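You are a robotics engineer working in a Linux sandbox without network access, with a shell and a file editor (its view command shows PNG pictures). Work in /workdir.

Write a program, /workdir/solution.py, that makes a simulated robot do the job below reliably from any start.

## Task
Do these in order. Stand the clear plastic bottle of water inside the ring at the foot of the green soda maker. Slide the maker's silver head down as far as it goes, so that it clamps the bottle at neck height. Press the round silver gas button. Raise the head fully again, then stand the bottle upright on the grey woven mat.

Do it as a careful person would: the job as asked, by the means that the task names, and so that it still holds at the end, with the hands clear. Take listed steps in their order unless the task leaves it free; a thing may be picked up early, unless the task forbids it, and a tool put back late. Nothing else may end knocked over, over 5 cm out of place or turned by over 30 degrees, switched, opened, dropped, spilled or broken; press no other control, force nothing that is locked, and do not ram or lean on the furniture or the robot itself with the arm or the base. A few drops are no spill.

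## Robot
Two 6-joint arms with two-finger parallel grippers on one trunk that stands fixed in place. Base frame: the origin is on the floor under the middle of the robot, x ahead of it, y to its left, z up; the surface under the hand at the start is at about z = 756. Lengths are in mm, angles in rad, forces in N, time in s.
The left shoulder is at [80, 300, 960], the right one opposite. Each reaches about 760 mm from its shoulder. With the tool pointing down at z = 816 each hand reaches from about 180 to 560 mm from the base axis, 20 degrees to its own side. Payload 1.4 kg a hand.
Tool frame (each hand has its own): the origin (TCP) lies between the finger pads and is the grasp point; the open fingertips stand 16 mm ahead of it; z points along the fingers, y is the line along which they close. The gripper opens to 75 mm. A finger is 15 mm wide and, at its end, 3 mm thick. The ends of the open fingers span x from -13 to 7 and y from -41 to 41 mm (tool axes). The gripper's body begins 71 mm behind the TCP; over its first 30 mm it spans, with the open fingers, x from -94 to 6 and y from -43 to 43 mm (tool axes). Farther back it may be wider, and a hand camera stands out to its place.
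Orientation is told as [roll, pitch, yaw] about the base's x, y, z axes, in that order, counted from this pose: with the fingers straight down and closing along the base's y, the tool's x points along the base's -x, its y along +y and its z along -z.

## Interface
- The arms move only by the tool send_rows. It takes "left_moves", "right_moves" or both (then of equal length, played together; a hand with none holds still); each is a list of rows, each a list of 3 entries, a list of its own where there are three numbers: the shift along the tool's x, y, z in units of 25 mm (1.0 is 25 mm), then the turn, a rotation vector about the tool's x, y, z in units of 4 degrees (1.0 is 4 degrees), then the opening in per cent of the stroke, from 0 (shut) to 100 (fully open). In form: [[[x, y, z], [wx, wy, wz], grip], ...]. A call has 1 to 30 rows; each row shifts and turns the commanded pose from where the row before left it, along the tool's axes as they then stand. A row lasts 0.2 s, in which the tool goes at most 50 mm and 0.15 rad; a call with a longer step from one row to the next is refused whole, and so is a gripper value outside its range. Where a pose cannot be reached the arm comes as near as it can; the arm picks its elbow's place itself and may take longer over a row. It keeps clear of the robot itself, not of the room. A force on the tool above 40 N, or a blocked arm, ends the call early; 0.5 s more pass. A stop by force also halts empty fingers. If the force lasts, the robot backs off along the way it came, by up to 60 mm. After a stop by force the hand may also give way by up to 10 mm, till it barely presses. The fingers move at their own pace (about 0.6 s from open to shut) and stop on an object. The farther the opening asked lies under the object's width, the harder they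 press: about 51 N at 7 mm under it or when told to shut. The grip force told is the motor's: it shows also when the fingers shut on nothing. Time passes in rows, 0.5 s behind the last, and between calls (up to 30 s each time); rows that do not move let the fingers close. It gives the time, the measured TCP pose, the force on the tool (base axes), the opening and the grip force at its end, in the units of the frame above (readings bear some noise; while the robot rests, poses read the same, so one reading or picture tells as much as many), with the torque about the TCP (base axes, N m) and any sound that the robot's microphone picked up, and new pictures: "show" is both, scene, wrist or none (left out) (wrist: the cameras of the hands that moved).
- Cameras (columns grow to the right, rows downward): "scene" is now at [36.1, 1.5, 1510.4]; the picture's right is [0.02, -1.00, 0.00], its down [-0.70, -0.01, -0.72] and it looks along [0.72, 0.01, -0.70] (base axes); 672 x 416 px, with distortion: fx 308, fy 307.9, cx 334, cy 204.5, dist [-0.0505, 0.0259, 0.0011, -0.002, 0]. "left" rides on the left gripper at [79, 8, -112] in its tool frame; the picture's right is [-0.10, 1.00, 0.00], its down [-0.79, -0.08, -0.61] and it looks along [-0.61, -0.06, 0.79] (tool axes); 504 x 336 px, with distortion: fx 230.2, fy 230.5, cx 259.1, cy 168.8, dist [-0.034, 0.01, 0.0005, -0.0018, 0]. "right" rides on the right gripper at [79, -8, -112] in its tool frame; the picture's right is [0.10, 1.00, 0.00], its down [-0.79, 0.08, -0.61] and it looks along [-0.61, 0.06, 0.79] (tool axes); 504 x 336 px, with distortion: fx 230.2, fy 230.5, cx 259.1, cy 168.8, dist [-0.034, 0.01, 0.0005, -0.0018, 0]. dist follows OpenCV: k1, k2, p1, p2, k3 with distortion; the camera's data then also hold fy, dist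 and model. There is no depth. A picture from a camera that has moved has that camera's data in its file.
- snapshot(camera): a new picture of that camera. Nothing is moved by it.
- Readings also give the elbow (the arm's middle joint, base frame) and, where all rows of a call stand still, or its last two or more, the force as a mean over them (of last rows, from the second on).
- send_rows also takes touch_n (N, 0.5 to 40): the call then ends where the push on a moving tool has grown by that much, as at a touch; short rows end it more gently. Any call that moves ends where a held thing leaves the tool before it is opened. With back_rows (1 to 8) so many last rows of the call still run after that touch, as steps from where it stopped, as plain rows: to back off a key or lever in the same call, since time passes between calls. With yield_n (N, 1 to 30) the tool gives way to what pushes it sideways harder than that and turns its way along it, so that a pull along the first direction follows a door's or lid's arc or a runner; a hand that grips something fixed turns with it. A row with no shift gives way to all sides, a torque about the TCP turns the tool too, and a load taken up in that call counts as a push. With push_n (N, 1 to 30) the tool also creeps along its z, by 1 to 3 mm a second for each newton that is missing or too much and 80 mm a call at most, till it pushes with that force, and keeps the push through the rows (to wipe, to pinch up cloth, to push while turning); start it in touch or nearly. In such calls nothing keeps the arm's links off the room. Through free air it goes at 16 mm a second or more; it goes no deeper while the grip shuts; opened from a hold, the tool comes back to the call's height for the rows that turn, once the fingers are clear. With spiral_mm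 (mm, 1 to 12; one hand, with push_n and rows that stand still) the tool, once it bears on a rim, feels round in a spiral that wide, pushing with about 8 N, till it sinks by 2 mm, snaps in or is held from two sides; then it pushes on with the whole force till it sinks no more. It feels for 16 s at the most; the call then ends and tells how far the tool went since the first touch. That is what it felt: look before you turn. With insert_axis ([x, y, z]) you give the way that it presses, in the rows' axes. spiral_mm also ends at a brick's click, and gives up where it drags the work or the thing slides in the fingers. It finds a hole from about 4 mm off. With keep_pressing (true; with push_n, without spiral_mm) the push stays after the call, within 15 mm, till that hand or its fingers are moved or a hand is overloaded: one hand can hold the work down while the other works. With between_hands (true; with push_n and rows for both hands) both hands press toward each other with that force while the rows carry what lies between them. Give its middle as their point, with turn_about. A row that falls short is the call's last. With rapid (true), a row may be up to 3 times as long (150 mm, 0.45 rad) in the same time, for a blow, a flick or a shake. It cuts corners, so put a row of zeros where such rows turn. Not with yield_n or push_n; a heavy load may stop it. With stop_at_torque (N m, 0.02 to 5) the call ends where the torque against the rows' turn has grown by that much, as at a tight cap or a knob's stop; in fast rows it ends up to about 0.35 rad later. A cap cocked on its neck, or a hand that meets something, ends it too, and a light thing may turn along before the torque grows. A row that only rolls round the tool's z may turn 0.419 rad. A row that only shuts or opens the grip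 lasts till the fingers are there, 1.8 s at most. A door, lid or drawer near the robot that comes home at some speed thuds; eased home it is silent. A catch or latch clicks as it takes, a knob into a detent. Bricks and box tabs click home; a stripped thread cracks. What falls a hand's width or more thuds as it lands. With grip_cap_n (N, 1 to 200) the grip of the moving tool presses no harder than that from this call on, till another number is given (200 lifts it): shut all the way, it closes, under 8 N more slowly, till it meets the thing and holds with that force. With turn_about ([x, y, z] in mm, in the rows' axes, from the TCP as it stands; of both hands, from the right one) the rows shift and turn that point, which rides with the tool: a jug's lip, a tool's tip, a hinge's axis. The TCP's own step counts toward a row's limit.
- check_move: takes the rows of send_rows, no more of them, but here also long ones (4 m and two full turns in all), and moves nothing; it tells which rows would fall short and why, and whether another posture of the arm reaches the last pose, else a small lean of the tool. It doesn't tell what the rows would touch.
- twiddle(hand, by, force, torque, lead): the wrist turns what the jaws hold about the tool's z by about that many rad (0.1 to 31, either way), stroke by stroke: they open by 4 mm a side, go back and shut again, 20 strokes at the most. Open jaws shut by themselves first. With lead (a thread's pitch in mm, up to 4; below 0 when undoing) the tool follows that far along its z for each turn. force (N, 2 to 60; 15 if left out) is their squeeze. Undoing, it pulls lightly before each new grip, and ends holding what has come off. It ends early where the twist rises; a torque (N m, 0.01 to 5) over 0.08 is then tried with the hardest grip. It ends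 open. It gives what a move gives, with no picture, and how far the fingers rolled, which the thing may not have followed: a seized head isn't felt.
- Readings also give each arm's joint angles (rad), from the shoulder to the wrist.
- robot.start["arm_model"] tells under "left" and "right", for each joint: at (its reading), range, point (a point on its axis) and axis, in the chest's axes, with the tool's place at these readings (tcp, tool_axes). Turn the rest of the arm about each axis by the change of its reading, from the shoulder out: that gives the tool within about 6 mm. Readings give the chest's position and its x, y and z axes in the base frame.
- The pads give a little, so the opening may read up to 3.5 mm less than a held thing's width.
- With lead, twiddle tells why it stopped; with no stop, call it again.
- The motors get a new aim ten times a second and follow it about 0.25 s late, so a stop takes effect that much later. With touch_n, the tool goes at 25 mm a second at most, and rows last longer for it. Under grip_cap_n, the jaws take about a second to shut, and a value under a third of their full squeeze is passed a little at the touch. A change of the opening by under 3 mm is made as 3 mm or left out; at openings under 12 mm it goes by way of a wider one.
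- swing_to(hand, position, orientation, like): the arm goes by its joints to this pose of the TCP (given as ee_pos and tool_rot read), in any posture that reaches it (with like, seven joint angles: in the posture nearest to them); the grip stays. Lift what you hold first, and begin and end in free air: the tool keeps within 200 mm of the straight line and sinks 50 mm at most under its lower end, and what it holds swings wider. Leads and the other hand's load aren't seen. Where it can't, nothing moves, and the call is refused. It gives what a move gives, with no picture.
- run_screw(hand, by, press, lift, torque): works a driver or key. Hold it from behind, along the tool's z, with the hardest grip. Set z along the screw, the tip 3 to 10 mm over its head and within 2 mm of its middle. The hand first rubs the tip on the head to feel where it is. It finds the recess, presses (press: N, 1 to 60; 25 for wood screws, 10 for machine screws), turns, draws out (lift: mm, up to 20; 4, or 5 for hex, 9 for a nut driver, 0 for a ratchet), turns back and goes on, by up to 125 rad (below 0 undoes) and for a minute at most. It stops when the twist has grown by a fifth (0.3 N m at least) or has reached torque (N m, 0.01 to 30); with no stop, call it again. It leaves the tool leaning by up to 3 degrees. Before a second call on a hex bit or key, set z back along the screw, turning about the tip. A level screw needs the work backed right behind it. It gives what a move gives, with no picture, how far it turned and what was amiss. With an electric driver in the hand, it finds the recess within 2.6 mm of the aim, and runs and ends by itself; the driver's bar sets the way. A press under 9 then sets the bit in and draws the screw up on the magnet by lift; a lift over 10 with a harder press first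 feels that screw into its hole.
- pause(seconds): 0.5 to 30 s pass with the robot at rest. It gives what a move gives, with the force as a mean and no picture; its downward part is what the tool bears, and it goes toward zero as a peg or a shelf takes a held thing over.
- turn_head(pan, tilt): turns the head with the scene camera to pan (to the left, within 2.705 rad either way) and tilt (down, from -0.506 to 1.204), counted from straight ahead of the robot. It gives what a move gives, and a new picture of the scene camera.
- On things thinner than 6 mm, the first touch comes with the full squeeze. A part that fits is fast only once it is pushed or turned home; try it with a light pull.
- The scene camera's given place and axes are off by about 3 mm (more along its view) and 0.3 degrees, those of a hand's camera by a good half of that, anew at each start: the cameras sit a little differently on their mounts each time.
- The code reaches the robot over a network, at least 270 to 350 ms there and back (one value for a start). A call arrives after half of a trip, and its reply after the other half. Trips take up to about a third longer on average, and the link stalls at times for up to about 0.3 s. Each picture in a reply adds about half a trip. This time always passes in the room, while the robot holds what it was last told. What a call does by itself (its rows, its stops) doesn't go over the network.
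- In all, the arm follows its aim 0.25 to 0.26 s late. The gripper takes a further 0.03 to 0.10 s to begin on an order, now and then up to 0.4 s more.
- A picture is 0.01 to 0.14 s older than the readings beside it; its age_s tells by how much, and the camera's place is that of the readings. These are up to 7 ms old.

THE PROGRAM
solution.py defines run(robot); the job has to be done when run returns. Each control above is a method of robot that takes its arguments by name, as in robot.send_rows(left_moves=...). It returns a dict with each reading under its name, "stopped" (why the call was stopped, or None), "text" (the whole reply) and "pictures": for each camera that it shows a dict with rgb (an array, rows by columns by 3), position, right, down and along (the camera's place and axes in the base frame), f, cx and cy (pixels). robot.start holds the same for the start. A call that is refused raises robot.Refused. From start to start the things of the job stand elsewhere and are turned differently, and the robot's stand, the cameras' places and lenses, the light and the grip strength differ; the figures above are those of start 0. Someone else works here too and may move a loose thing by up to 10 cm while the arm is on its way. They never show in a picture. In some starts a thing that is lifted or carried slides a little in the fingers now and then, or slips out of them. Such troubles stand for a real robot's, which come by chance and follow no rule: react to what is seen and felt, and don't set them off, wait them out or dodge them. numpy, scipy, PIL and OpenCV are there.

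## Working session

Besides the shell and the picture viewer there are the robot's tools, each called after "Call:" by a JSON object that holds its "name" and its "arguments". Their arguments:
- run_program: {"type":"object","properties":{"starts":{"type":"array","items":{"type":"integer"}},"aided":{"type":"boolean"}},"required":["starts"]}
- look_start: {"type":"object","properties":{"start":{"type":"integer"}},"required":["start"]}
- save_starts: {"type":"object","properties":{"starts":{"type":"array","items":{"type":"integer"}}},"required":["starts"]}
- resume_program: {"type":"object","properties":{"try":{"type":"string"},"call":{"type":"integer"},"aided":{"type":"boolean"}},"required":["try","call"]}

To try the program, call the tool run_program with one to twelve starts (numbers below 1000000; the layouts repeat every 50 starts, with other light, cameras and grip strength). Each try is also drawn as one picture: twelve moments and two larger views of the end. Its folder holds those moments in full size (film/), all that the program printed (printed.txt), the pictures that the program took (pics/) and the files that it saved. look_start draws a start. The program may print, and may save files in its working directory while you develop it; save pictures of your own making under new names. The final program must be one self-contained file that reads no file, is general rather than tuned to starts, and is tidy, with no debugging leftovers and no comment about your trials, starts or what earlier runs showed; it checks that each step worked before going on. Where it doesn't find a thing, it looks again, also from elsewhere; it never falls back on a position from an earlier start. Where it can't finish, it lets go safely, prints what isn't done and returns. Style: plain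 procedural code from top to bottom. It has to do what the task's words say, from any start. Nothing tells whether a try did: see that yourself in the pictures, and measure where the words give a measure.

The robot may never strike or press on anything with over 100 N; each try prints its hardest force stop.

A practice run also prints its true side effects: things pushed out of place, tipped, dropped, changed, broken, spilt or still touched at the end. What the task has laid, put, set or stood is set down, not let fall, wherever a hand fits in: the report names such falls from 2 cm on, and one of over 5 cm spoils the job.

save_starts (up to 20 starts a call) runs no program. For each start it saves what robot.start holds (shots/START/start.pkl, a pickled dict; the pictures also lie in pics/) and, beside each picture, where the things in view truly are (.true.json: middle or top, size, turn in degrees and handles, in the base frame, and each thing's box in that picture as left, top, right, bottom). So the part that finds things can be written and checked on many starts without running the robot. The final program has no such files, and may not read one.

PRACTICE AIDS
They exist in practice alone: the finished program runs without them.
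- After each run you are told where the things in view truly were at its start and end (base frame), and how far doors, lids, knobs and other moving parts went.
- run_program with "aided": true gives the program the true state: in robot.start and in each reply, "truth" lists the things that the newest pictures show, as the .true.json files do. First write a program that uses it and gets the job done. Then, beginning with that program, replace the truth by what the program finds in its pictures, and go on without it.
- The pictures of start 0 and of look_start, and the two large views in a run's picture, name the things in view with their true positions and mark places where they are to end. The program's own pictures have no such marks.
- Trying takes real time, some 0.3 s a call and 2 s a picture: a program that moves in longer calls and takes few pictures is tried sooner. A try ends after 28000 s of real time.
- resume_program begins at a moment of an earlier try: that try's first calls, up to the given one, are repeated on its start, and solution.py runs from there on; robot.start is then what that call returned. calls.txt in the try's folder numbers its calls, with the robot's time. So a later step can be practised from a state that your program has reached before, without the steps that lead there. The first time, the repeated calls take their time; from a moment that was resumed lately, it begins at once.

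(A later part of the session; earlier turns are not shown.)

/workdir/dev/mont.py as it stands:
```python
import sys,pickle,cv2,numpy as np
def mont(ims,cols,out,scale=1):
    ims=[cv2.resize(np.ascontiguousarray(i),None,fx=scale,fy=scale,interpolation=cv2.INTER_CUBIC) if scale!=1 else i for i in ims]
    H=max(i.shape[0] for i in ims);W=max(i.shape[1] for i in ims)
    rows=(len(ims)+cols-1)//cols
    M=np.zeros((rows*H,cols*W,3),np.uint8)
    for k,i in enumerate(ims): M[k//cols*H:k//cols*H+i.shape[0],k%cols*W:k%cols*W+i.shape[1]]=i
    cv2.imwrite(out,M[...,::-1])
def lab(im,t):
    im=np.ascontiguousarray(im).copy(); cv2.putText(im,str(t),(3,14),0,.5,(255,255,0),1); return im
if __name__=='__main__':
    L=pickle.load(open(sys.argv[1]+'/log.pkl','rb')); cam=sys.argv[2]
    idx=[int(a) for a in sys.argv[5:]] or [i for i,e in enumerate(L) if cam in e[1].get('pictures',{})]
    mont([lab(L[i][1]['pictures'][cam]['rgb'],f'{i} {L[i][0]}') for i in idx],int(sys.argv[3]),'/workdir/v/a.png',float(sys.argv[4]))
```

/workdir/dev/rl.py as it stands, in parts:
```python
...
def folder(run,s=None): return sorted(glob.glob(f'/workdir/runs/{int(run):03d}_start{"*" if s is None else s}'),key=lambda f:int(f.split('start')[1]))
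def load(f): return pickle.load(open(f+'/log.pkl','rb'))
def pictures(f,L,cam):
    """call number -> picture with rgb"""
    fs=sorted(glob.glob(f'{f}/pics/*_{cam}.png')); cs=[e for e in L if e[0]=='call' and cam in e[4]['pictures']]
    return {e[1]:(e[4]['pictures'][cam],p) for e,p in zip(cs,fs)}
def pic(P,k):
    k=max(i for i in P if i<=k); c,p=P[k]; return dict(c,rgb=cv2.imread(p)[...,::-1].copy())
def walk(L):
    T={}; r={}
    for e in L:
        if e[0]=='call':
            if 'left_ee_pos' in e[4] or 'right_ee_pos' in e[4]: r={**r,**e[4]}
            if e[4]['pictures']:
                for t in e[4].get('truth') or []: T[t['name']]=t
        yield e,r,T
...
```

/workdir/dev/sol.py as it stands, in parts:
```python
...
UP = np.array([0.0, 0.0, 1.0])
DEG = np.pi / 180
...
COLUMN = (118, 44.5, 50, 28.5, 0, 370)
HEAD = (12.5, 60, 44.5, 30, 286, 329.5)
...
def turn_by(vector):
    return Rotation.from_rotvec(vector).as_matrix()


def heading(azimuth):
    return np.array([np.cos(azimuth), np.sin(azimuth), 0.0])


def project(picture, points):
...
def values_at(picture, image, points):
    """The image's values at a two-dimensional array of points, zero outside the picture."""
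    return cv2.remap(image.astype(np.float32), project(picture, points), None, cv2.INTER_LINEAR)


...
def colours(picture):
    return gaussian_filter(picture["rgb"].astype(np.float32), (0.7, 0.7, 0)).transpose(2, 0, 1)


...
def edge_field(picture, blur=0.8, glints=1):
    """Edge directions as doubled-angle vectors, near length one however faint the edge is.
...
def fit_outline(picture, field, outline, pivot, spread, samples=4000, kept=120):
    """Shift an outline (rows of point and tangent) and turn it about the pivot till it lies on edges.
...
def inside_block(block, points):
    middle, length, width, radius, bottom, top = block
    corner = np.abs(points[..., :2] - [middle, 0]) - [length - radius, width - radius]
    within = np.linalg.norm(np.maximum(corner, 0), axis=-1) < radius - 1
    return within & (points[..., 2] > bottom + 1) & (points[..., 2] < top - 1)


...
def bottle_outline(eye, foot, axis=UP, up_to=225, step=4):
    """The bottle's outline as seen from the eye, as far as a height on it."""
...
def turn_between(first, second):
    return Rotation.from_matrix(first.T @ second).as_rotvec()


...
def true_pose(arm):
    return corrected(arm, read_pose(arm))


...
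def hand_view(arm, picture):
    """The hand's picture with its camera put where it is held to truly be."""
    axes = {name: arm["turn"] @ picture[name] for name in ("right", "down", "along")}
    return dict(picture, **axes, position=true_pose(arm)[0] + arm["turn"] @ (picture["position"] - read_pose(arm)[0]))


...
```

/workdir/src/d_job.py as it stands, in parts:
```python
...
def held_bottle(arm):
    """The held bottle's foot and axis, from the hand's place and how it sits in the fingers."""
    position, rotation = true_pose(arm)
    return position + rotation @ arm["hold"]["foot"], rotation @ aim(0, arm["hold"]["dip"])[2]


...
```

View /workdir/v/a.png

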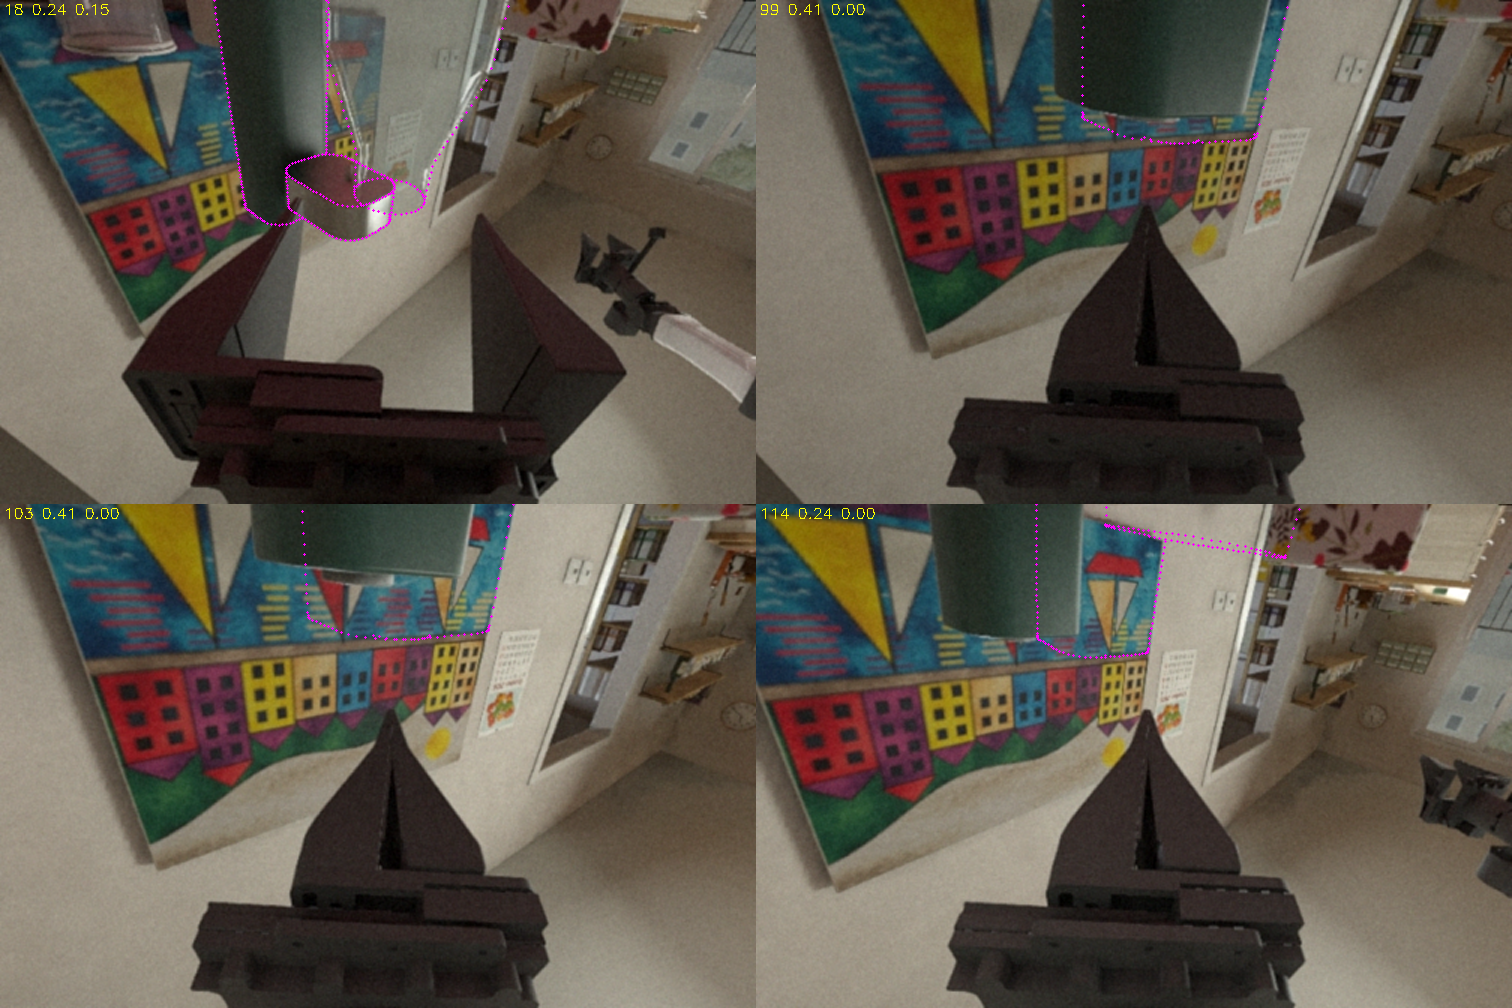

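```bash
cd /workdir; cat > dev/g1.py <<'E'
import sys; sys.path.insert(0,'/workdir/dev')
from rl import *
from mont import mont,lab
C=[]
for run in (21,23,26):
  for f in folder(run):
    L=load(f); P={h:pictures(f,L,h) for h in('left','right')}; step=None; prev={}
    for e,r,T in walk(L):
        if e[0]=='note' and e[2]=='step': step=e[4]['name']
        if e[0]=='note' and e[2]=='play': prev[e[3]['hand']]=e[3]
        if e[0]=='note' and e[2]=='sight':
            h=e[3]['hand']; k=max(i for i in P[h] if i<=e[1])
            C.append(dict(run=run,start=int(f.split('start')[1]),call=e[1],step=step,after=dict(e[3],reply=r),before=dict(prev[h],reply=r),cam=P[h][k][0],file=P[h][k][1],**e[4]))
pickle.dump(C,open('/workdir/dev/cases_hand.pkl','wb')); print(len(C))
rng=np.random.default_rng(1); ims=[]
for i in rng.choice(len(C),15,replace=False):
    c=C[i]; rgb=cv2.imread(c['file'])[...,::-1].copy()
    red,green,blue=sol.colours(dict(rgb=rgb)); g=(green-np.maximum(red,.9*blue))/(green+red+20)
    ims+=[lab(rgb,f"{c['start']} {c['call']}"),np.dstack([np.clip(g*2000,0,255)]*3).astype(np.uint8)]
mont(ims,6,'/workdir/v/a.png',.6)
E
python dev/g1.py
```

```text
521
```

View /workdir/v/a.png

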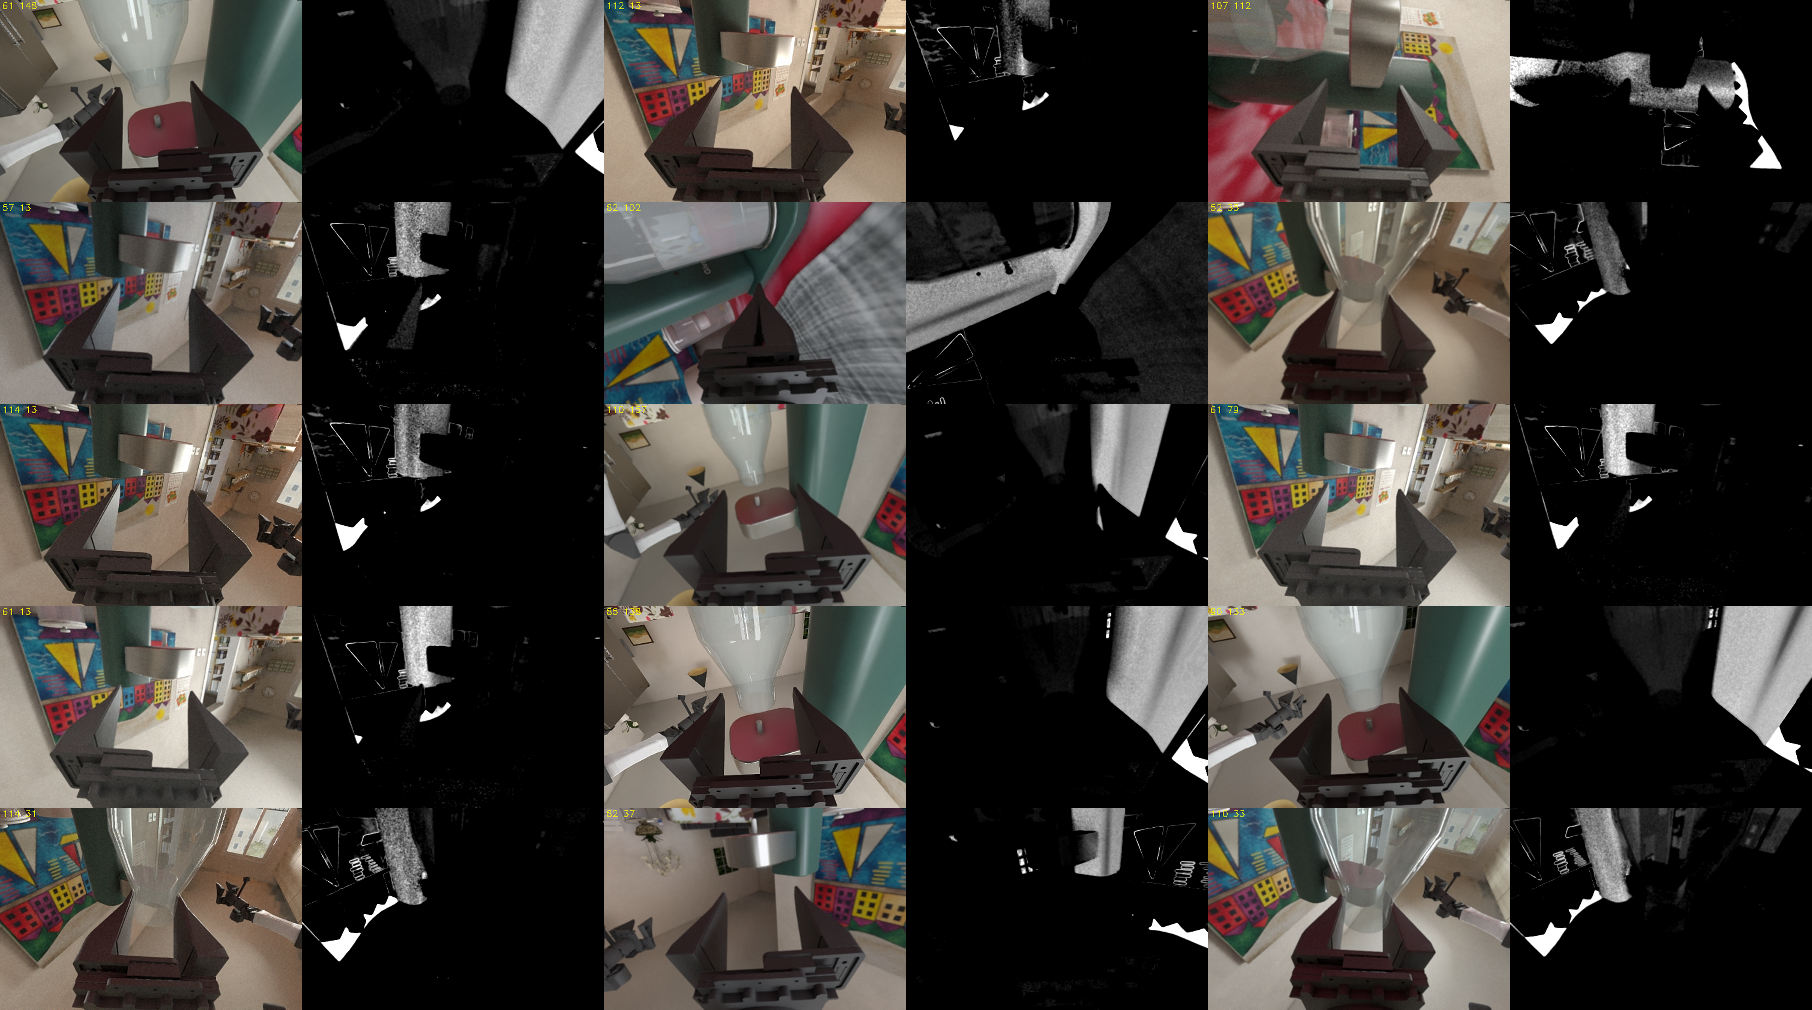

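```bash
cd /workdir; nproc; cat > dev/g2.py <<'E'
import sys; sys.path.insert(0,'/workdir/dev')
from rl import *
from sol import *
C=pickle.load(open('/workdir/dev/cases_hand.pkl','rb'))
def greenness(p):
    red,green,blue=colours(p); return (green-np.maximum(red,.9*blue))/(green+red+20)
def column_patch(eye,maker):
    rotation=turn_by(UP*maker['yaw']); eye=(eye-maker['seat'])@rotation
    axis=np.array([COLUMN[0],0,0.]); across=np.cross(UP,axis-eye); across/=np.linalg.norm(across)
    pts=np.array([axis+across*w+UP*z for w in np.arange(-78,79,12) for z in np.arange(40,430,16)])
    rays=eye+(pts-eye)[:,None]*np.linspace(0.1,1.4,120)[:,None]
    col=inside_block(COLUMN,rays).any(1); head=inside_block(HEAD[:4]+(HEAD[4]-maker['drop'],HEAD[5]-maker['drop']),rays[:,:85]).any(1)
    return pts@rotation.T+maker['seat'],col&~head
if __name__=='__main__':
  out=[]
  for c in C:
    p=dict(c['cam'],rgb=cv2.imread(c['file'])[...,::-1].copy()); v=hand_view(c['after'],p)
    pts,col=column_patch(v['position'],c['maker']); u=project(v,pts); ok=((u>0)&(u<[504,336])).all(1)
    g=values_at(v,np.clip((greenness(p)-.015)/.03,0,1),pts[None])[0]
    a,b=(g[ok&m].mean() if (ok&m).any() else np.nan for m in(col,~col))
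    out.append((a-b,a,b,(ok&col).sum(),(ok&~col).sum(),c['run'],c['start'],c['call'],c['step'][:14],round(c['score'],2),round(c['bscore'],2),c['after']['shift'].round(),(turn_between(np.eye(3),c['after']['turn'])/DEG).round(1)))
  out.sort(key=lambda o:o[0])
  for o in out[:45]: print('%.2f %.2f %.2f'%o[:3],*o[3:])
  print(np.percentile([o[0] for o in out],[5,10,25,50,75]))
  good=[o for o in out if o[6] not in(115,67)]
  print(np.percentile([o[-2] for o in good],[0,2,16,50,84,98,100],axis=0),np.percentile([o[-1] for o in good],[0,2,16,50,84,98,100],axis=0))
E
python dev/g2.py
```

```text
2
-0.16 0.02 0.18 137 136 21 59 19 stand the bott 0.29 0.26 [13.  0. -4.] [ 1.2 -0.1 -0.3]
-0.16 0.01 0.16 135 132 26 109 18 stand the bott 0.3 0.23 [-5. -1. -5.] [ 1.5 -0.4 -0.6]
-0.15 0.01 0.16 143 140 23 85 18 stand the bott 0.24 0.23 [-6.  3.  2.] [-0.6 -2.5 -0.7]
-0.15 0.01 0.16 150 141 26 108 18 stand the bott 0.31 0.34 [-9.  2.  1.] [-1.  -2.7 -1.4]
-0.15 0.05 0.19 142 134 26 106 18 stand the bott 0.32 0.27 [-16. -14.  -5.] [-0.1 -1.6  0.5]
-0.13 0.02 0.15 149 125 23 85 21 stand the bott 0.23 0.18 [-7.  3.  2.] [-0.4 -3.1 -0.7]
-0.12 0.01 0.12 171 133 26 108 46 stand the bott 0.32 0.35 [-8.  1.  0.] [-1.1 -2.6 -1.2]
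-0.11 0.02 0.13 154 129 23 71 18 stand the bott 0.31 0.29 [ 9. -1. -1.] [ 2.   0.3 -0. ]
-0.11 0.01 0.12 142 137 26 109 23 stand the bott 0.31 0.3 [ 0.  4. -0.] [ 1.  -0.1 -0.5]
-0.11 0.06 0.17 143 133 23 56 18 stand the bott 0.35 0.39 [-10.  -8.   4.] [-0.2 -2.1  1.1]
-0.11 0.01 0.12 138 135 26 109 21 stand the bott 0.32 0.27 [0. 3. 0.] [ 1.2 -0.1 -0.6]
-0.10 0.08 0.18 170 152 23 92 18 stand the bott 0.3 0.33 [ 4. -6. -9.] [-0.1  0.2 -1.4]
-0.10 0.03 0.13 144 140 21 59 22 stand the bott 0.31 0.3 [10. -1. -7.] [ 0.7 -0.3 -0.4]
-0.10 0.06 0.16 168 150 23 92 21 stand the bott 0.26 0.33 [ 3. -7. -9.] [ 0.1  0.2 -1.8]
-0.09 0.16 0.25 7 57 23 67 18 stand the bott 0.45 0.52 [22. -6. -5.] [ 3.5  1.1 -0.2]
-0.08 0.01 0.09 162 134 26 108 49 stand the bott 0.27 0.27 [-10.  -1.  -0.] [-0.8 -3.  -1.2]
-0.08 0.01 0.08 155 129 26 108 21 stand the bott 0.27 0.27 [-11.   1.   2.] [-0.9 -3.2 -1.3]
-0.08 0.04 0.12 136 125 21 56 24 stand the bott 0.29 0.31 [-14. -11.   2.] [ 0.2 -3.1  1.8]
-0.08 0.04 0.12 130 129 26 106 21 stand the bott 0.28 0.27 [-11. -11.  -1.] [-0.1 -2.4  0.7]
-0.07 0.05 0.11 133 129 23 56 21 stand the bott 0.32 0.36 [-9. -7.  7.] [ 0.1 -2.5  1.1]
-0.07 0.01 0.08 165 132 23 71 21 stand the bott 0.28 0.23 [ 8. -4. -5.] [ 1.6  0.5 -0.1]
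-0.05 0.00 0.06 171 133 23 95 21 stand the bott 0.21 0.18 [13.  2.  4.] [ 0.  -1.8 -0. ]
-0.04 0.05 0.09 181 137 23 95 25 stand the bott 0.29 0.36 [14.  8. -8.] [2.7 1.1 0.7]
-0.04 0.05 0.09 133 122 21 60 22 stand the bott 0.28 0.24 [-16.  -4.   3.] [-1.5 -4.6  0.1]
-0.04 0.05 0.09 151 133 23 61 23 stand the bott 0.24 0.19 [ 11.  -8. -20.] [ 3.   4.1 -1.1]
-0.03 0.06 0.09 152 128 23 61 21 stand the bott 0.24 0.2 [ 17.  -5. -17.] [ 2.9  3.9 -1.5]
-0.03 0.04 0.07 151 121 26 112 21 stand the bott 0.29 0.33 [11.  7. -6.] [1.3 1.9 0. ]
-0.02 0.06 0.07 138 127 23 103 18 stand the bott 0.34 0.35 [  0.   3. -12.] [ 2.2  2.3 -0.2]
-0.02 0.05 0.06 151 134 26 107 21 stand the bott 0.28 0.23 [ 12.  -2. -10.] [ 0.2 -0.4  0.6]
-0.01 0.08 0.08 159 132 21 61 22 stand the bott 0.26 0.24 [ 10.  -8. -19.] [ 2.8  4.  -1.5]
-0.00 0.10 0.10 141 126 26 110 23 stand the bott 0.25 0.22 [-17. -10.   2.] [-0.5 -5.1  0.3]
-0.00 0.13 0.14 144 129 21 56 21 stand the bott 0.33 0.31 [-11.  -7.   4.] [-0.1 -2.2  1.7]
0.01 0.06 0.04 148 131 23 103 21 stand the bott 0.33 0.34 [ -1.   2. -14.] [ 1.8  2.5 -0.2]
0.02 0.13 0.11 144 120 26 112 18 stand the bott 0.35 0.3 [11.  9. -6.] [1.5 1.8 0.3]
0.02 0.12 0.10 140 128 23 61 18 stand the bott 0.32 0.28 [ 11. -10. -19.] [ 3.8  3.6 -1.2]
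0.03 0.13 0.11 159 130 23 95 18 stand the bott 0.27 0.28 [ 3.  1. -3.] [2.4 0.1 0.4]
0.03 0.13 0.10 140 126 26 107 18 stand the bott 0.3 0.23 [13. -2. -8.] [ 0.6 -0.7  0.9]
0.04 0.12 0.08 147 129 21 60 19 stand the bott 0.32 0.29 [-19.  -7.  -0.] [-1.7 -4.4 -0.2]
0.04 0.17 0.13 148 121 21 62 22 stand the bott 0.29 0.26 [ -0.  -7. -10.] [ 1.2  1.7 -0.4]
0.05 0.15 0.10 146 129 26 110 20 stand the bott 0.27 0.23 [-16.  -6.   2.] [-1.  -5.5  0.2]
0.05 0.15 0.09 140 129 21 61 19 stand the bott 0.3 0.29 [ 12.  -9. -17.] [ 3.9  3.4 -1.1]
0.06 0.13 0.07 160 132 26 111 21 stand the bott 0.3 0.3 [ 22.  -2. -14.] [ 2.8  4.6 -1.9]
0.06 0.18 0.12 151 119 21 62 24 stand the bott 0.27 0.24 [ -2.  -9. -11.] [ 1.   2.  -0.4]
0.07 0.22 0.16 144 119 21 62 19 stand the bott 0.29 0.25 [ 6. -2. -5.] [ 1.6  1.5 -0.1]
0.07 0.14 0.06 147 116 21 54 24 stand the bott 0.28 0.3 [-15.   1.  10.] [-2.5 -5.3  1.9]
[-0.   0.1  0.4  0.6  0.8]
[[-52.  -26.  -27. ]
 [-26.  -11.2 -20. ]
 [-16.   -6.  -11. ]
 [ -3.    2.    0. ]
 [ 10.    8.   10. ]
 [ 18.2  18.   17.2]
 [ 25.   25.   24. ]] [[-3.9 -8.4 -7.7]
 [-2.7 -5.5 -4.4]
 [-0.8 -3.2 -2.2]
 [ 0.4  0.  -0.6]
 [ 1.7  3.2  0.8]
 [ 3.4  5.5  2.6]
 [ 4.8  8.2  5.5]]
```

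```bash
cd /workdir; cat > dev/g3.py <<'E'
import sys; sys.path.insert(0,'/workdir/dev')
from rl import *
from sol import *
C=pickle.load(open('/workdir/dev/cases_hand.pkl','rb'))
last={}
for c in C:
    k=(c['run'],c['start'],c['after']['hand'])
    if 'button' in c['step'] and k in last and 'button' not in last[k]['step']:
        print(k,(c['after']['shift']-last[k]['after']['shift']).round(),(turn_between(last[k]['after']['turn'],c['after']['turn'])/DEG).round(1),round(c['score'],2),c['maker']['seat'][:2].round(), (c['after']['shift']-last[k,0]['after']['shift']).round())
    last[k]=c; last.setdefault((k,0),c)
E
python dev/g3.py
```

```text
(21, 51, 'right') [ 1. -5. -0.] [-0.8  1.   0.1] 0.48 [ 506. -119.] [ 1. -7.  0.]
(21, 52, 'right') [ 7. -0.  4.] [ 0.1  1.1 -0.2] 0.44 [505. -71.] [ 7. -8.  0.]
(21, 54, 'right') [ 6. -1.  2.] [ 1.6  0.4 -0.3] 0.49 [ 513. -115.] [ 5. -7.  0.]
(21, 55, 'right') [ 6. -0.  4.] [0.3 1.2 0.3] 0.48 [514. -73.] [ 5. -5. -1.]
(21, 57, 'right') [-1. -2. -0.] [-0.2  0.8  1.3] 0.39 [515. -65.] [ 6. -4. -1.]
(21, 58, 'right') [ 3. -0. -1.] [-0.5 -0.4 -0.9] 0.46 [515. -18.] [ 4. -2.  2.]
(21, 59, 'right') [ 2. -0. -2.] [-0.6 -0.1  1.2] 0.37 [574. -69.] [ 5. -2. -1.]
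(21, 60, 'right') [5. 3. 5.] [-0.4  0.5 -0.6] 0.42 [508. -17.] [5. 3. 5.]
(21, 61, 'right') [ 0. -1. -1.] [-1.2  0.3 -0.9] 0.37 [ 562. -117.] [ 5.  2. -3.]
(21, 62, 'right') [2. 4. 0.] [-1.5  1.   0.6] 0.37 [564. -68.] [4. 7. 4.]
(23, 56, 'right') [ 6. -0.  2.] [ 0.5  0.7 -0.7] 0.47 [512. -74.] [-0. -7. -0.]
(23, 61, 'right') [5. 1. 1.] [-1.2  0.6  0.4] 0.39 [ 563. -114.] [ 5.  4. -3.]
(23, 71, 'right') [ 4. -1. -5.] [ 0.6  0.6 -0.1] 0.46 [519. -73.] [ 2. -6.  1.]
(23, 82, 'right') [5. 1. 2.] [-0.1  1.2  0.9] 0.43 [504. -70.] [ 4. -4.  1.]
(23, 85, 'right') [ 1. -4. -0.] [-0.8  0.8  1.3] 0.43 [502. -65.] [-6. -6. -0.]
(23, 90, 'right') [5. 3. 4.] [-0.2  1.  -2. ] 0.57 [558. -19.] [ 1. -3.  2.]
(23, 92, 'right') [-3. -3. -3.] [-1.1  0.7 -0.1] 0.48 [512. -20.] [3. 8. 2.]
(23, 93, 'right') [ 2. -2. -1.] [-0.5  1.3  0.2] 0.45 [516. -69.] [ 3. -9. -1.]
(23, 95, 'right') [ 2. -4. -0.] [-1.1  0.9  0.1] 0.46 [ 517. -119.] [ 5. -5. -2.]
(23, 98, 'right') [ 2. -0. -0.] [-0.5  0.7 -0.1] 0.45 [511. -68.] [-0. -1. -2.]
(23, 103, 'right') [-2.  2. -4.] [ 0.8 -2.4 -0.7] 0.41 [554. -14.] [ 4.  7. -3.]
(26, 104, 'right') [ 4. -1.  1.] [0.1 1.3 0.5] 0.45 [ 517. -122.] [ 4. -2.  2.]
(26, 105, 'right') [9. 1. 1.] [ 0.5  0.2 -0.1] 0.5 [515. -70.] [ 7. -3.  0.]
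(26, 106, 'right') [8. 3. 3.] [ 0.5  0.2 -1.4] 0.5 [517. -74.] [3. 3. 2.]
(26, 107, 'right') [ 3. -2.  1.] [-0.5  0.9 -1. ] 0.4 [515. -71.] [-1. -5. -0.]
(26, 108, 'right') [ 1. -0. -0.] [-1.   0.7  0.5] 0.45 [508. -17.] [ 5. -6. -0.]
(26, 109, 'right') [ 2.  1. -3.] [-0.8  0.7 -0.3] 0.45 [559. -69.] [3. 7. 3.]
(26, 110, 'right') [ 1.  1. -0.] [ 0.  -0.1 -0.3] 0.46 [505. -18.] [ 2. -8. -1.]
(26, 111, 'right') [-8.  2. -1.] [-0.4  0.3 -2.8] 0.49 [ 570. -119.] [-1.  0. -2.]
(26, 112, 'right') [-9. -3. -2.] [-1.4  1.   0.2] 0.34 [567. -65.] [-5. -5. -1.]
(26, 113, 'right') [1. 5. 1.] [ 2.5  0.6 -0.5] 0.39 [514. -64.] [ 6. -2. -1.]
(26, 114, 'right') [-2. -2. -5.] [-0.8  0.6  0.4] 0.42 [517. -17.] [4. 4. 3.]
(26, 115, 'right') [  4. -11. -11.] [ 0.4 -0.3 -1.6] 0.41 [559. -65.] [  2. -17. -12.]
```

```bash
cd /workdir; cat > dev/g4.py <<'E'
import sys; sys.path.insert(0,'/workdir/dev')
from rl import *
from sol import *
import sol
C=[c for c in pickle.load(open('/workdir/dev/cases_hand.pkl','rb')) if c['foot'] is not None and c['start']!=67]
rng=np.random.default_rng(0)
variants={'b.8 g9':(0.8,9),'b.8 g1':(0.8,1),'b1.3 g9':(1.3,9),'b1.3 g5':(1.3,5),'b1.8 g9':(1.8,9)}
R={k:([],[]) for k in variants}
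for c in C:
    p=dict(c['cam'],rgb=cv2.imread(c['file'])[...,::-1].copy()); v=hand_view(c['after'],p)
    offs=[heading(rng.uniform(0,6.3))*rng.uniform(20,80) for _ in range(2)]
    for k,(b,g) in variants.items():
        F=edge_field(p,b,g)
        for j,o in enumerate([0]+offs):
            s=fit_outline(v,F,bottle_outline(v['position'],c['foot']+o,step=2),true_pose(c['after'])[0],[3,3,3,0,0,0],600,30)[2]
            R[k][j>0].append(s)
for k,(a,b) in R.items(): print(k,len(a),'right',np.percentile(a,[0,2,5,10,25,50]).round(2).tolist(),'wrong',np.percentile(b,[50,75,90,95,98,100]).round(2).tolist())
E
time python dev/g4.py
```

```text
b.8 g9 136 right [0.15, 0.18, 0.19, 0.22, 0.25, 0.3] wrong [0.09, 0.1, 0.14, 0.16, 0.18, 0.27]
b.8 g1 136 right [0.23, 0.25, 0.26, 0.27, 0.3, 0.34] wrong [0.1, 0.13, 0.15, 0.17, 0.2, 0.27]
b1.3 g9 136 right [0.21, 0.22, 0.24, 0.26, 0.3, 0.36] wrong [0.1, 0.13, 0.17, 0.19, 0.23, 0.29]
b1.3 g5 136 right [0.24, 0.26, 0.27, 0.29, 0.32, 0.38] wrong [0.11, 0.14, 0.17, 0.19, 0.21, 0.29]
b1.8 g9 136 right [0.23, 0.24, 0.26, 0.27, 0.32, 0.39] wrong [0.12, 0.15, 0.19, 0.2, 0.24, 0.35]
real	1m2.118s
user	0m57.742s
sys	0m5.524s
```

```bash
cd /workdir; python dev/rl.py 26 108 taken,hold,trouble,step,bottle,ring,seated 0 80| cut -c1-200; python dev/rl.py 26 113 taken,hold,trouble,step,bottle,ring,seated,maker 0 130 | cut -c1-240; python dev/rl.py 26 110 taken,hold,trouble,step,bottle,ring,seated,maker 0 130 | cut -c1-240
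```

```text
0 0s step name=find the soda maker and the bottle
8 15s step name=stand the bottle in the ring
10 20s bottle foot=[ 378.2 -241.8  756.5] score=0.65
16 30s bottle foot=[ 378.2 -241.8  756.5] score=0.65
19 34s bottle foot=[ 378.2 -241.8  756.5] score=0.65
24 42s taken R [ 377. -244.  968.]
26 46s trouble text=stopped in row 1 (right hand): the held thing left the tool; the commanded pose is now the
36 77s step name=stand the bottle in the ring
38 80s bottle foot=[ 374.6 -241.3  756.5] score=0.61
44 91s bottle foot=[ 374.7 -241.3  756.5] score=0.66
47 94s bottle foot=[ 374.7 -241.4  756.5] score=0.65
52 102s taken R [ 372. -245.  967.]
55 105s hold R [ 370. -246.  985.] slid=[1.1 1.4 1.2] turned=[-0.5 -0.4  0. ] score=0.28
60 113s hold R [ 437. -169. 1011.] slid=[ 0.  -1.7 -3.2] turned=[-0.4 -0.2  0. ] score=0.34
62 116s ring R [ 436. -171. 1007.] maker=[507.3 -17.8]/0.7/0 score=0.54 seen=[ 444.8 -140.5  793.3] axis=ax[-1.8 -6.7] held=([ 444.7 -144.1  793.3] ax[-1.8 -6.2]) bscore=0.61
65 119s hold R [ 472. -105. 1008.] slid=[ 0.7 -2.7  1.1] turned=[-0.6 -0.4  0. ] score=0.22
67 122s ring R [ 470. -103. 1007.] maker=[507.4 -17.8]/0.7/0 score=0.48 seen=[477.6 -72.8 792.9] axis=ax[-2.4 -6.3] held=([479.1 -74.2 792.9] ax[-1.9 -5.6]) bscore=0.61
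70 126s ring R [ 497.  -49. 1008.] maker=[507.3 -17.6]/0.6/0 score=0.48 seen=[505.5 -18.1 794.5] axis=ax[-3.6 -6. ] held=([506.5 -18.3 794.5] ax[-2.4 -5.8]) bscore=0.62
73 130s ring R [496. -49. 994.] maker=[507.3 -17.3]/0.5/0 score=0.48 seen=[510.7 -17.1 776.5] axis=ax[-3.2 -6.4] held=([506.1 -16.8 784.3] ax[-2.8 -6.3]) bscore=0.58
79 139s seated R [ 450. -149.  993.] foot=[505.3 -13.7 776.5] axis=ax[ 0.5 -0. ] score=0.51 maker=[507.5 -17.2]/0.5/0
79 139s step name=slide the head down
0 0s step name=find the soda maker and the bottle
8 16s step name=stand the bottle in the ring
9 18s maker maker=[514.  -70.8]/1.0/0 score=0.56 drop=0.62
10 20s bottle foot=[ 404.3 -264.2  756.5] score=0.63
16 31s bottle foot=[ 404.2 -264.2  756.5] score=0.63
19 34s bottle foot=[ 404.2 -264.2  756.5] score=0.63
24 42s taken R [ 404. -266.  967.]
27 45s hold R [ 404. -266.  986.] slid=[ 0.2 -0.8  2.4] turned=[0.1 0.3 0. ] score=0.30
28 48s maker maker=[514.3 -70.9]/1.1/0 score=0.57 drop=0.93
29 51s trouble text=stopped in row 7 (right hand): the held thing left the tool; the commanded pose is now the
37 66s step name=stand the bottle in the ring
38 67s maker maker=[514.2 -70.9]/1.1/0 score=0.56 drop=0.71
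39 69s bottle foot=[ 428.3 -225.5  756.5] score=0.19
45 80s bottle foot=[ 428.3 -225.5  756.5] score=0.61
48 84s bottle foot=[ 428.2 -225.4  756.5] score=0.61
53 92s taken R [ 425. -227.  967.]
56 94s hold R [ 426. -230.  985.] slid=[ 0.7 -0.1 -0.4] turned=[-0.5 -0.4  0. ] score=0.32
57 97s maker maker=[514.2 -70.8]/1.0/0 score=0.57 drop=1.02
61 101s hold R [ 421. -206. 1007.] slid=[0.1 0.1 0.1] turned=[-0.3  0.4  0. ] score=0.35
63 104s ring R [ 424. -204. 1005.] maker=[514.2 -70.7]/0.9/0 score=0.53 seen=[ 438.5 -183.3  791.6] axis=ax[-2.4 -4.4] held=([ 433.  -187.   791.6] ax[-1.9 -3.8]) bscore=0.63
66 107s hold R [ 466. -144. 1005.] slid=[-5.  -4.  -0.4] turned=[ 0.5 -0.2  0. ] score=0.29
68 110s ring R [ 463. -142. 1004.] maker=[514.3 -70.8]/1.1/0 score=0.46 seen=[ 473.  -119.8  791.1] axis=ax[-2.2 -3.8] held=([ 477.8 -122.8  791.1] ax[-1.9 -3.5]) bscore=0.60
69 113s trouble text=the bottle has left the fingers
77 127s step name=stand the bottle in the ring
78 129s maker maker=[513.5 -64.6]/-0.9/0 score=0.54 drop=-0.27
79 131s bottle foot=[502.8 -73.5 776.5] score=0.34
85 141s bottle foot=[502.6 -73.5 776.5] score=0.36
88 144s bottle foot=[502.8 -73.4 776.5] score=0.36
95 156s taken R [504. -77. 989.]
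99 160s hold R [ 495.  -88. 1007.] slid=[ 1.7  3.3 -1.2] turned=[-1.4  2.   0. ] score=0.21
102 164s ring R [ 505.  -78. 1009.] maker=[513.5 -64.7]/-0.9/0 score=0.46 seen=[508.3 -64.5 793.9] axis=ax[-3.4  0.8] held=([513.4 -64.2 793.9] ax[-1.9 -3.1]) bscore=0.49
106 169s ring R [ 511.  -79. 1007.] maker=[513.5 -64.6]/-0.9/0 score=0.46 seen=[512.5 -64.2 792.2] axis=ax[-3.2  0.6] held=([513.6 -65.2 792.2] ax[-1.6 -3.1]) bscore=0.49
109 173s ring R [509. -79. 987.] maker=[513.4 -64.6]/-1.0/0 score=0.45 seen=[497.5 -63.4 776.5] axis=ax[-1.1  0.8] held=([508.6 -65.7 776.2] ax[-1.1 -2.7]) bscore=0.42
112 178s ring R [ 517.  -80. 1007.] maker=[513.4 -64.8]/-0.9/0 score=0.46 seen=[518.5 -64.3 792.2] axis=ax[-3.8  1. ] held=([519.4 -65.6 792.2] ax[-1.9 -2.9]) bscore=0.50
115 182s ring R [516. -81. 987.] maker=[513.2 -64.7]/-0.9/0 score=0.46 seen=[515.  -65.5 776.5] axis=ax[-2.2  0.5] held=([514.4 -64.7 776.1] ax[-1.1 -3.2]) bscore=0.46
120 192s maker maker=[513.4 -64.6]/-0.9/0 score=0.55 drop=0.05
121 192s seated R [ 459. -175.  983.] foot=[512.3 -66.5 776.5] axis=ax[0.8 0.2] score=0.51 maker=[513.4 -64.6]/-0.9/0
121 192s step name=slide the head down
122 194s maker maker=[513.4 -64.4]/-1.1/0 score=0.55 drop=0.18
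130 212s maker maker=[513.7 -64.4]/-1.0/58 score=0.55 drop=57.44
130 212s step name=press the gas button
0 0s step name=find the soda maker and the bottle
8 15s step name=stand the bottle in the ring
9 18s maker maker=[505.8 -18.2]/-0.0/0 score=0.50 drop=-3.32
10 20s bottle foot=[ 464.7 -210.4  756.5] score=0.65
18 33s bottle foot=[ 464.8 -210.4  756.5] score=0.66
21 36s bottle foot=[ 464.7 -210.3  756.5] score=0.64
26 44s taken R [ 464. -213.  965.]
29 47s hold R [ 463. -214.  986.] slid=[-6.  -1.3  0.8] turned=[ 0.  -0.2  0. ] score=0.25
30 50s maker maker=[505.5 -18.3]/-0.0/0 score=0.50 drop=-3.02
34 55s hold R [ 439. -156. 1013.] slid=[-3.   1.3 11.1] turned=[0.4 0.6 0. ] score=0.24
36 58s ring R [ 439. -159. 1007.] maker=[506.4 -18.4]/0.0/0 score=0.45 seen=[ 445.8 -142.6  791.7] axis=ax[-1.7 -5.7] held=([ 443.9 -144.5  791.7] ax[-1.  -3.2]) bscore=0.55
39 61s hold R [ 471.  -88. 1014.] slid=[-1.9 -0.2 -3.9] turned=[-1.3  2.5  0. ] score=0.18
41 64s ring R [ 472.  -89. 1008.] maker=[506.7 -18.4]/0.1/0 score=0.38 seen=[481.  -69.9 793. ] axis=ax[-3.6 -6.1] held=([479.2 -73.3 793. ] ax[-1.  -2.8]) bscore=0.52
44 68s ring R [ 496.  -39. 1008.] maker=[506.4 -18.3]/-0.1/0 score=0.39 seen=[506.9 -20.7 792.4] axis=ax[-5.5 -6.1] held=([507.4 -18.8 792.4] ax[-1.6 -3.1]) bscore=0.48
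46 70s ring R [ 496.  -37. 1007.] maker=[506.2 -18.3]/-0.1/0 score=0.40 seen=[506.  -21.4 791.2] axis=ax[-5.1 -5.8] held=([505.2 -19.9 791.2] ax[-1.1 -2.9]) bscore=0.49
48 72s ring R [ 496.  -35. 1007.] maker=[505.8 -18.3]/-0.1/0 score=0.39 seen=[506.5 -19.5 791.5] axis=ax[-5.6 -5.7] held=([505.7 -19.1 791.5] ax[-1.2 -2.9]) bscore=0.48
51 77s ring R [ 494.  -34. 1004.] maker=[506.1 -18.2]/-0.1/0 score=0.39 seen=[521.4 -16.5 776.5] axis=ax[-6.3 -6.2] held=([513.5 -14.9 793.9] ax[-3.5 -4.1]) bscore=0.49
53 80s ring R [ 490.  -35. 1008.] maker=[505.7 -18.4]/-0.1/0 score=0.39 seen=[498.8 -23.1 792.7] axis=ax[-5.6 -4. ] held=([503.3 -18.7 792.7] ax[-2.  -3.1]) bscore=0.49
56 84s ring R [ 493.  -31. 1007.] maker=[505.1 -18.3]/-0.1/0 score=0.41 seen=[489.8 -17.9 792. ] axis=ax[-3.2 -3.8] held=([498.7 -19.3 792. ] ax[-1.1 -3.2]) bscore=0.44
58 86s ring R [ 502.  -33. 1008.] maker=[505.7 -18.4]/-0.2/0 score=0.40 seen=[508.2 -17.5 793.2] axis=ax[-4.  -5.7] held=([499.  -20.1 793.2] ax[-1.2 -3.1]) bscore=0.51
61 89s ring R [ 492.  -34. 1007.] maker=[505.5 -18.4]/-0.1/0 score=0.40 seen=[491.5 -21.4 792.1] axis=ax[-3.4 -4.1] held=([499.4 -18.9 792.1] ax[-1.3 -3. ]) bscore=0.48
64 94s ring R [ 500.  -31. 1005.] maker=[505.4 -18.3]/-0.1/0 score=0.40 seen=[520.7 -16.8 776.5] axis=ax[-5.2 -5.4] held=([504.3 -13.8 793.7] ax[-2.8 -4.2]) bscore=0.53
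66 97s ring R [ 500.  -33. 1008.] maker=[505.7 -18.3]/-0.1/0 score=0.39 seen=[503.4 -24.2 792.6] axis=ax[-3.8 -3.8] held=([499.7 -20.5 792.6] ax[-1.4 -3. ]) bscore=0.56
69 100s ring R [ 496.  -29. 1007.] maker=[505.5 -18.4]/-0.1/0 score=0.40 seen=[498.9 -23.2 792.2] axis=ax[-3.7 -3.1] held=([498.7 -20.3 792.2] ax[-1.3 -3. ]) bscore=0.53
71 102s ring R [ 494.  -26. 1007.] maker=[505.7 -18.4]/-0.1/0 score=0.40 seen=[499.1 -18.9 791.8] axis=ax[-3.8 -3.8] held=([497.3 -20.1 791.8] ax[-1.3 -3. ]) bscore=0.49
74 107s ring R [ 493.  -27. 1004.] maker=[505.1 -18.3]/-0.1/0 score=0.40 seen=[513.  -16.7 776.5] axis=ax[-4.8 -4.5] held=([503.9 -15.5 793.4] ax[-3.  -4.2]) bscore=0.48
79 116s maker maker=[505.4 -18. ]/-0.1/0 score=0.51 drop=-3.10
80 116s seated R [ 447. -127. 1002.] foot=[513.3 -15.5 776.5] axis=ax[-0.5 -0.2] score=0.51 maker=[505.4 -18. ]/-0.1/0
80 116s step name=slide the head down
81 119s maker maker=[505.3 -18.1]/-0.0/0 score=0.51 drop=-4.94
93 150s maker maker=[504.6 -18.2]/-0.0/58 score=0.52 drop=49.95
93 150s step name=press the gas button
94 152s maker maker=[504.5 -18.2]/-0.0/58 score=0.52 drop=49.66
106 175s step name=raise the head
107 176s maker maker=[504.7 -18. ]/-0.1/58 score=0.53 drop=50.12
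```

```bash
cd /workdir; cat > dev/vh.py <<'E'
"""vh.py RUN START:call ... : hand pictures with the believed outline of the held bottle"""
import sys; sys.path.insert(0,'/workdir/dev')
from rl import *
from mont import mont,lab
ims=[]
for it in sys.argv[2:]:
  s,k=it.split(':'); f=folder(sys.argv[1],s)[0]; L=load(f)
  for e,r,T in walk(L):
    if e[0]=='note' and e[2]=='hold' and e[1]==int(k):
        a=dict(e[3],reply=r); p=pic(pictures(f,L,a['hand']),e[1]); v=sol.hand_view(a,p)
        o=sol.bottle_outline(v['position'],*sol.held_bottle(a),step=4)
        im=cv2.resize(p['rgb'],None,fx=2,fy=2,interpolation=cv2.INTER_CUBIC)
        for u in sol.project(v,o[:,:3]): cv2.circle(im,tuple(int(x) for x in np.clip((u+.5)*2,-9,2000)),1,(255,0,255),-1)
        ims.append(lab(im[:520,220:820],f"{it} {e[4]['score']:.2f} {e[4]['slid']}"))
mont(ims,3,'/workdir/v/a.png')
E
python dev/vh.py 26 110:29 110:34 110:39 113:56 113:61 113:66
```

```text
(no output)
```

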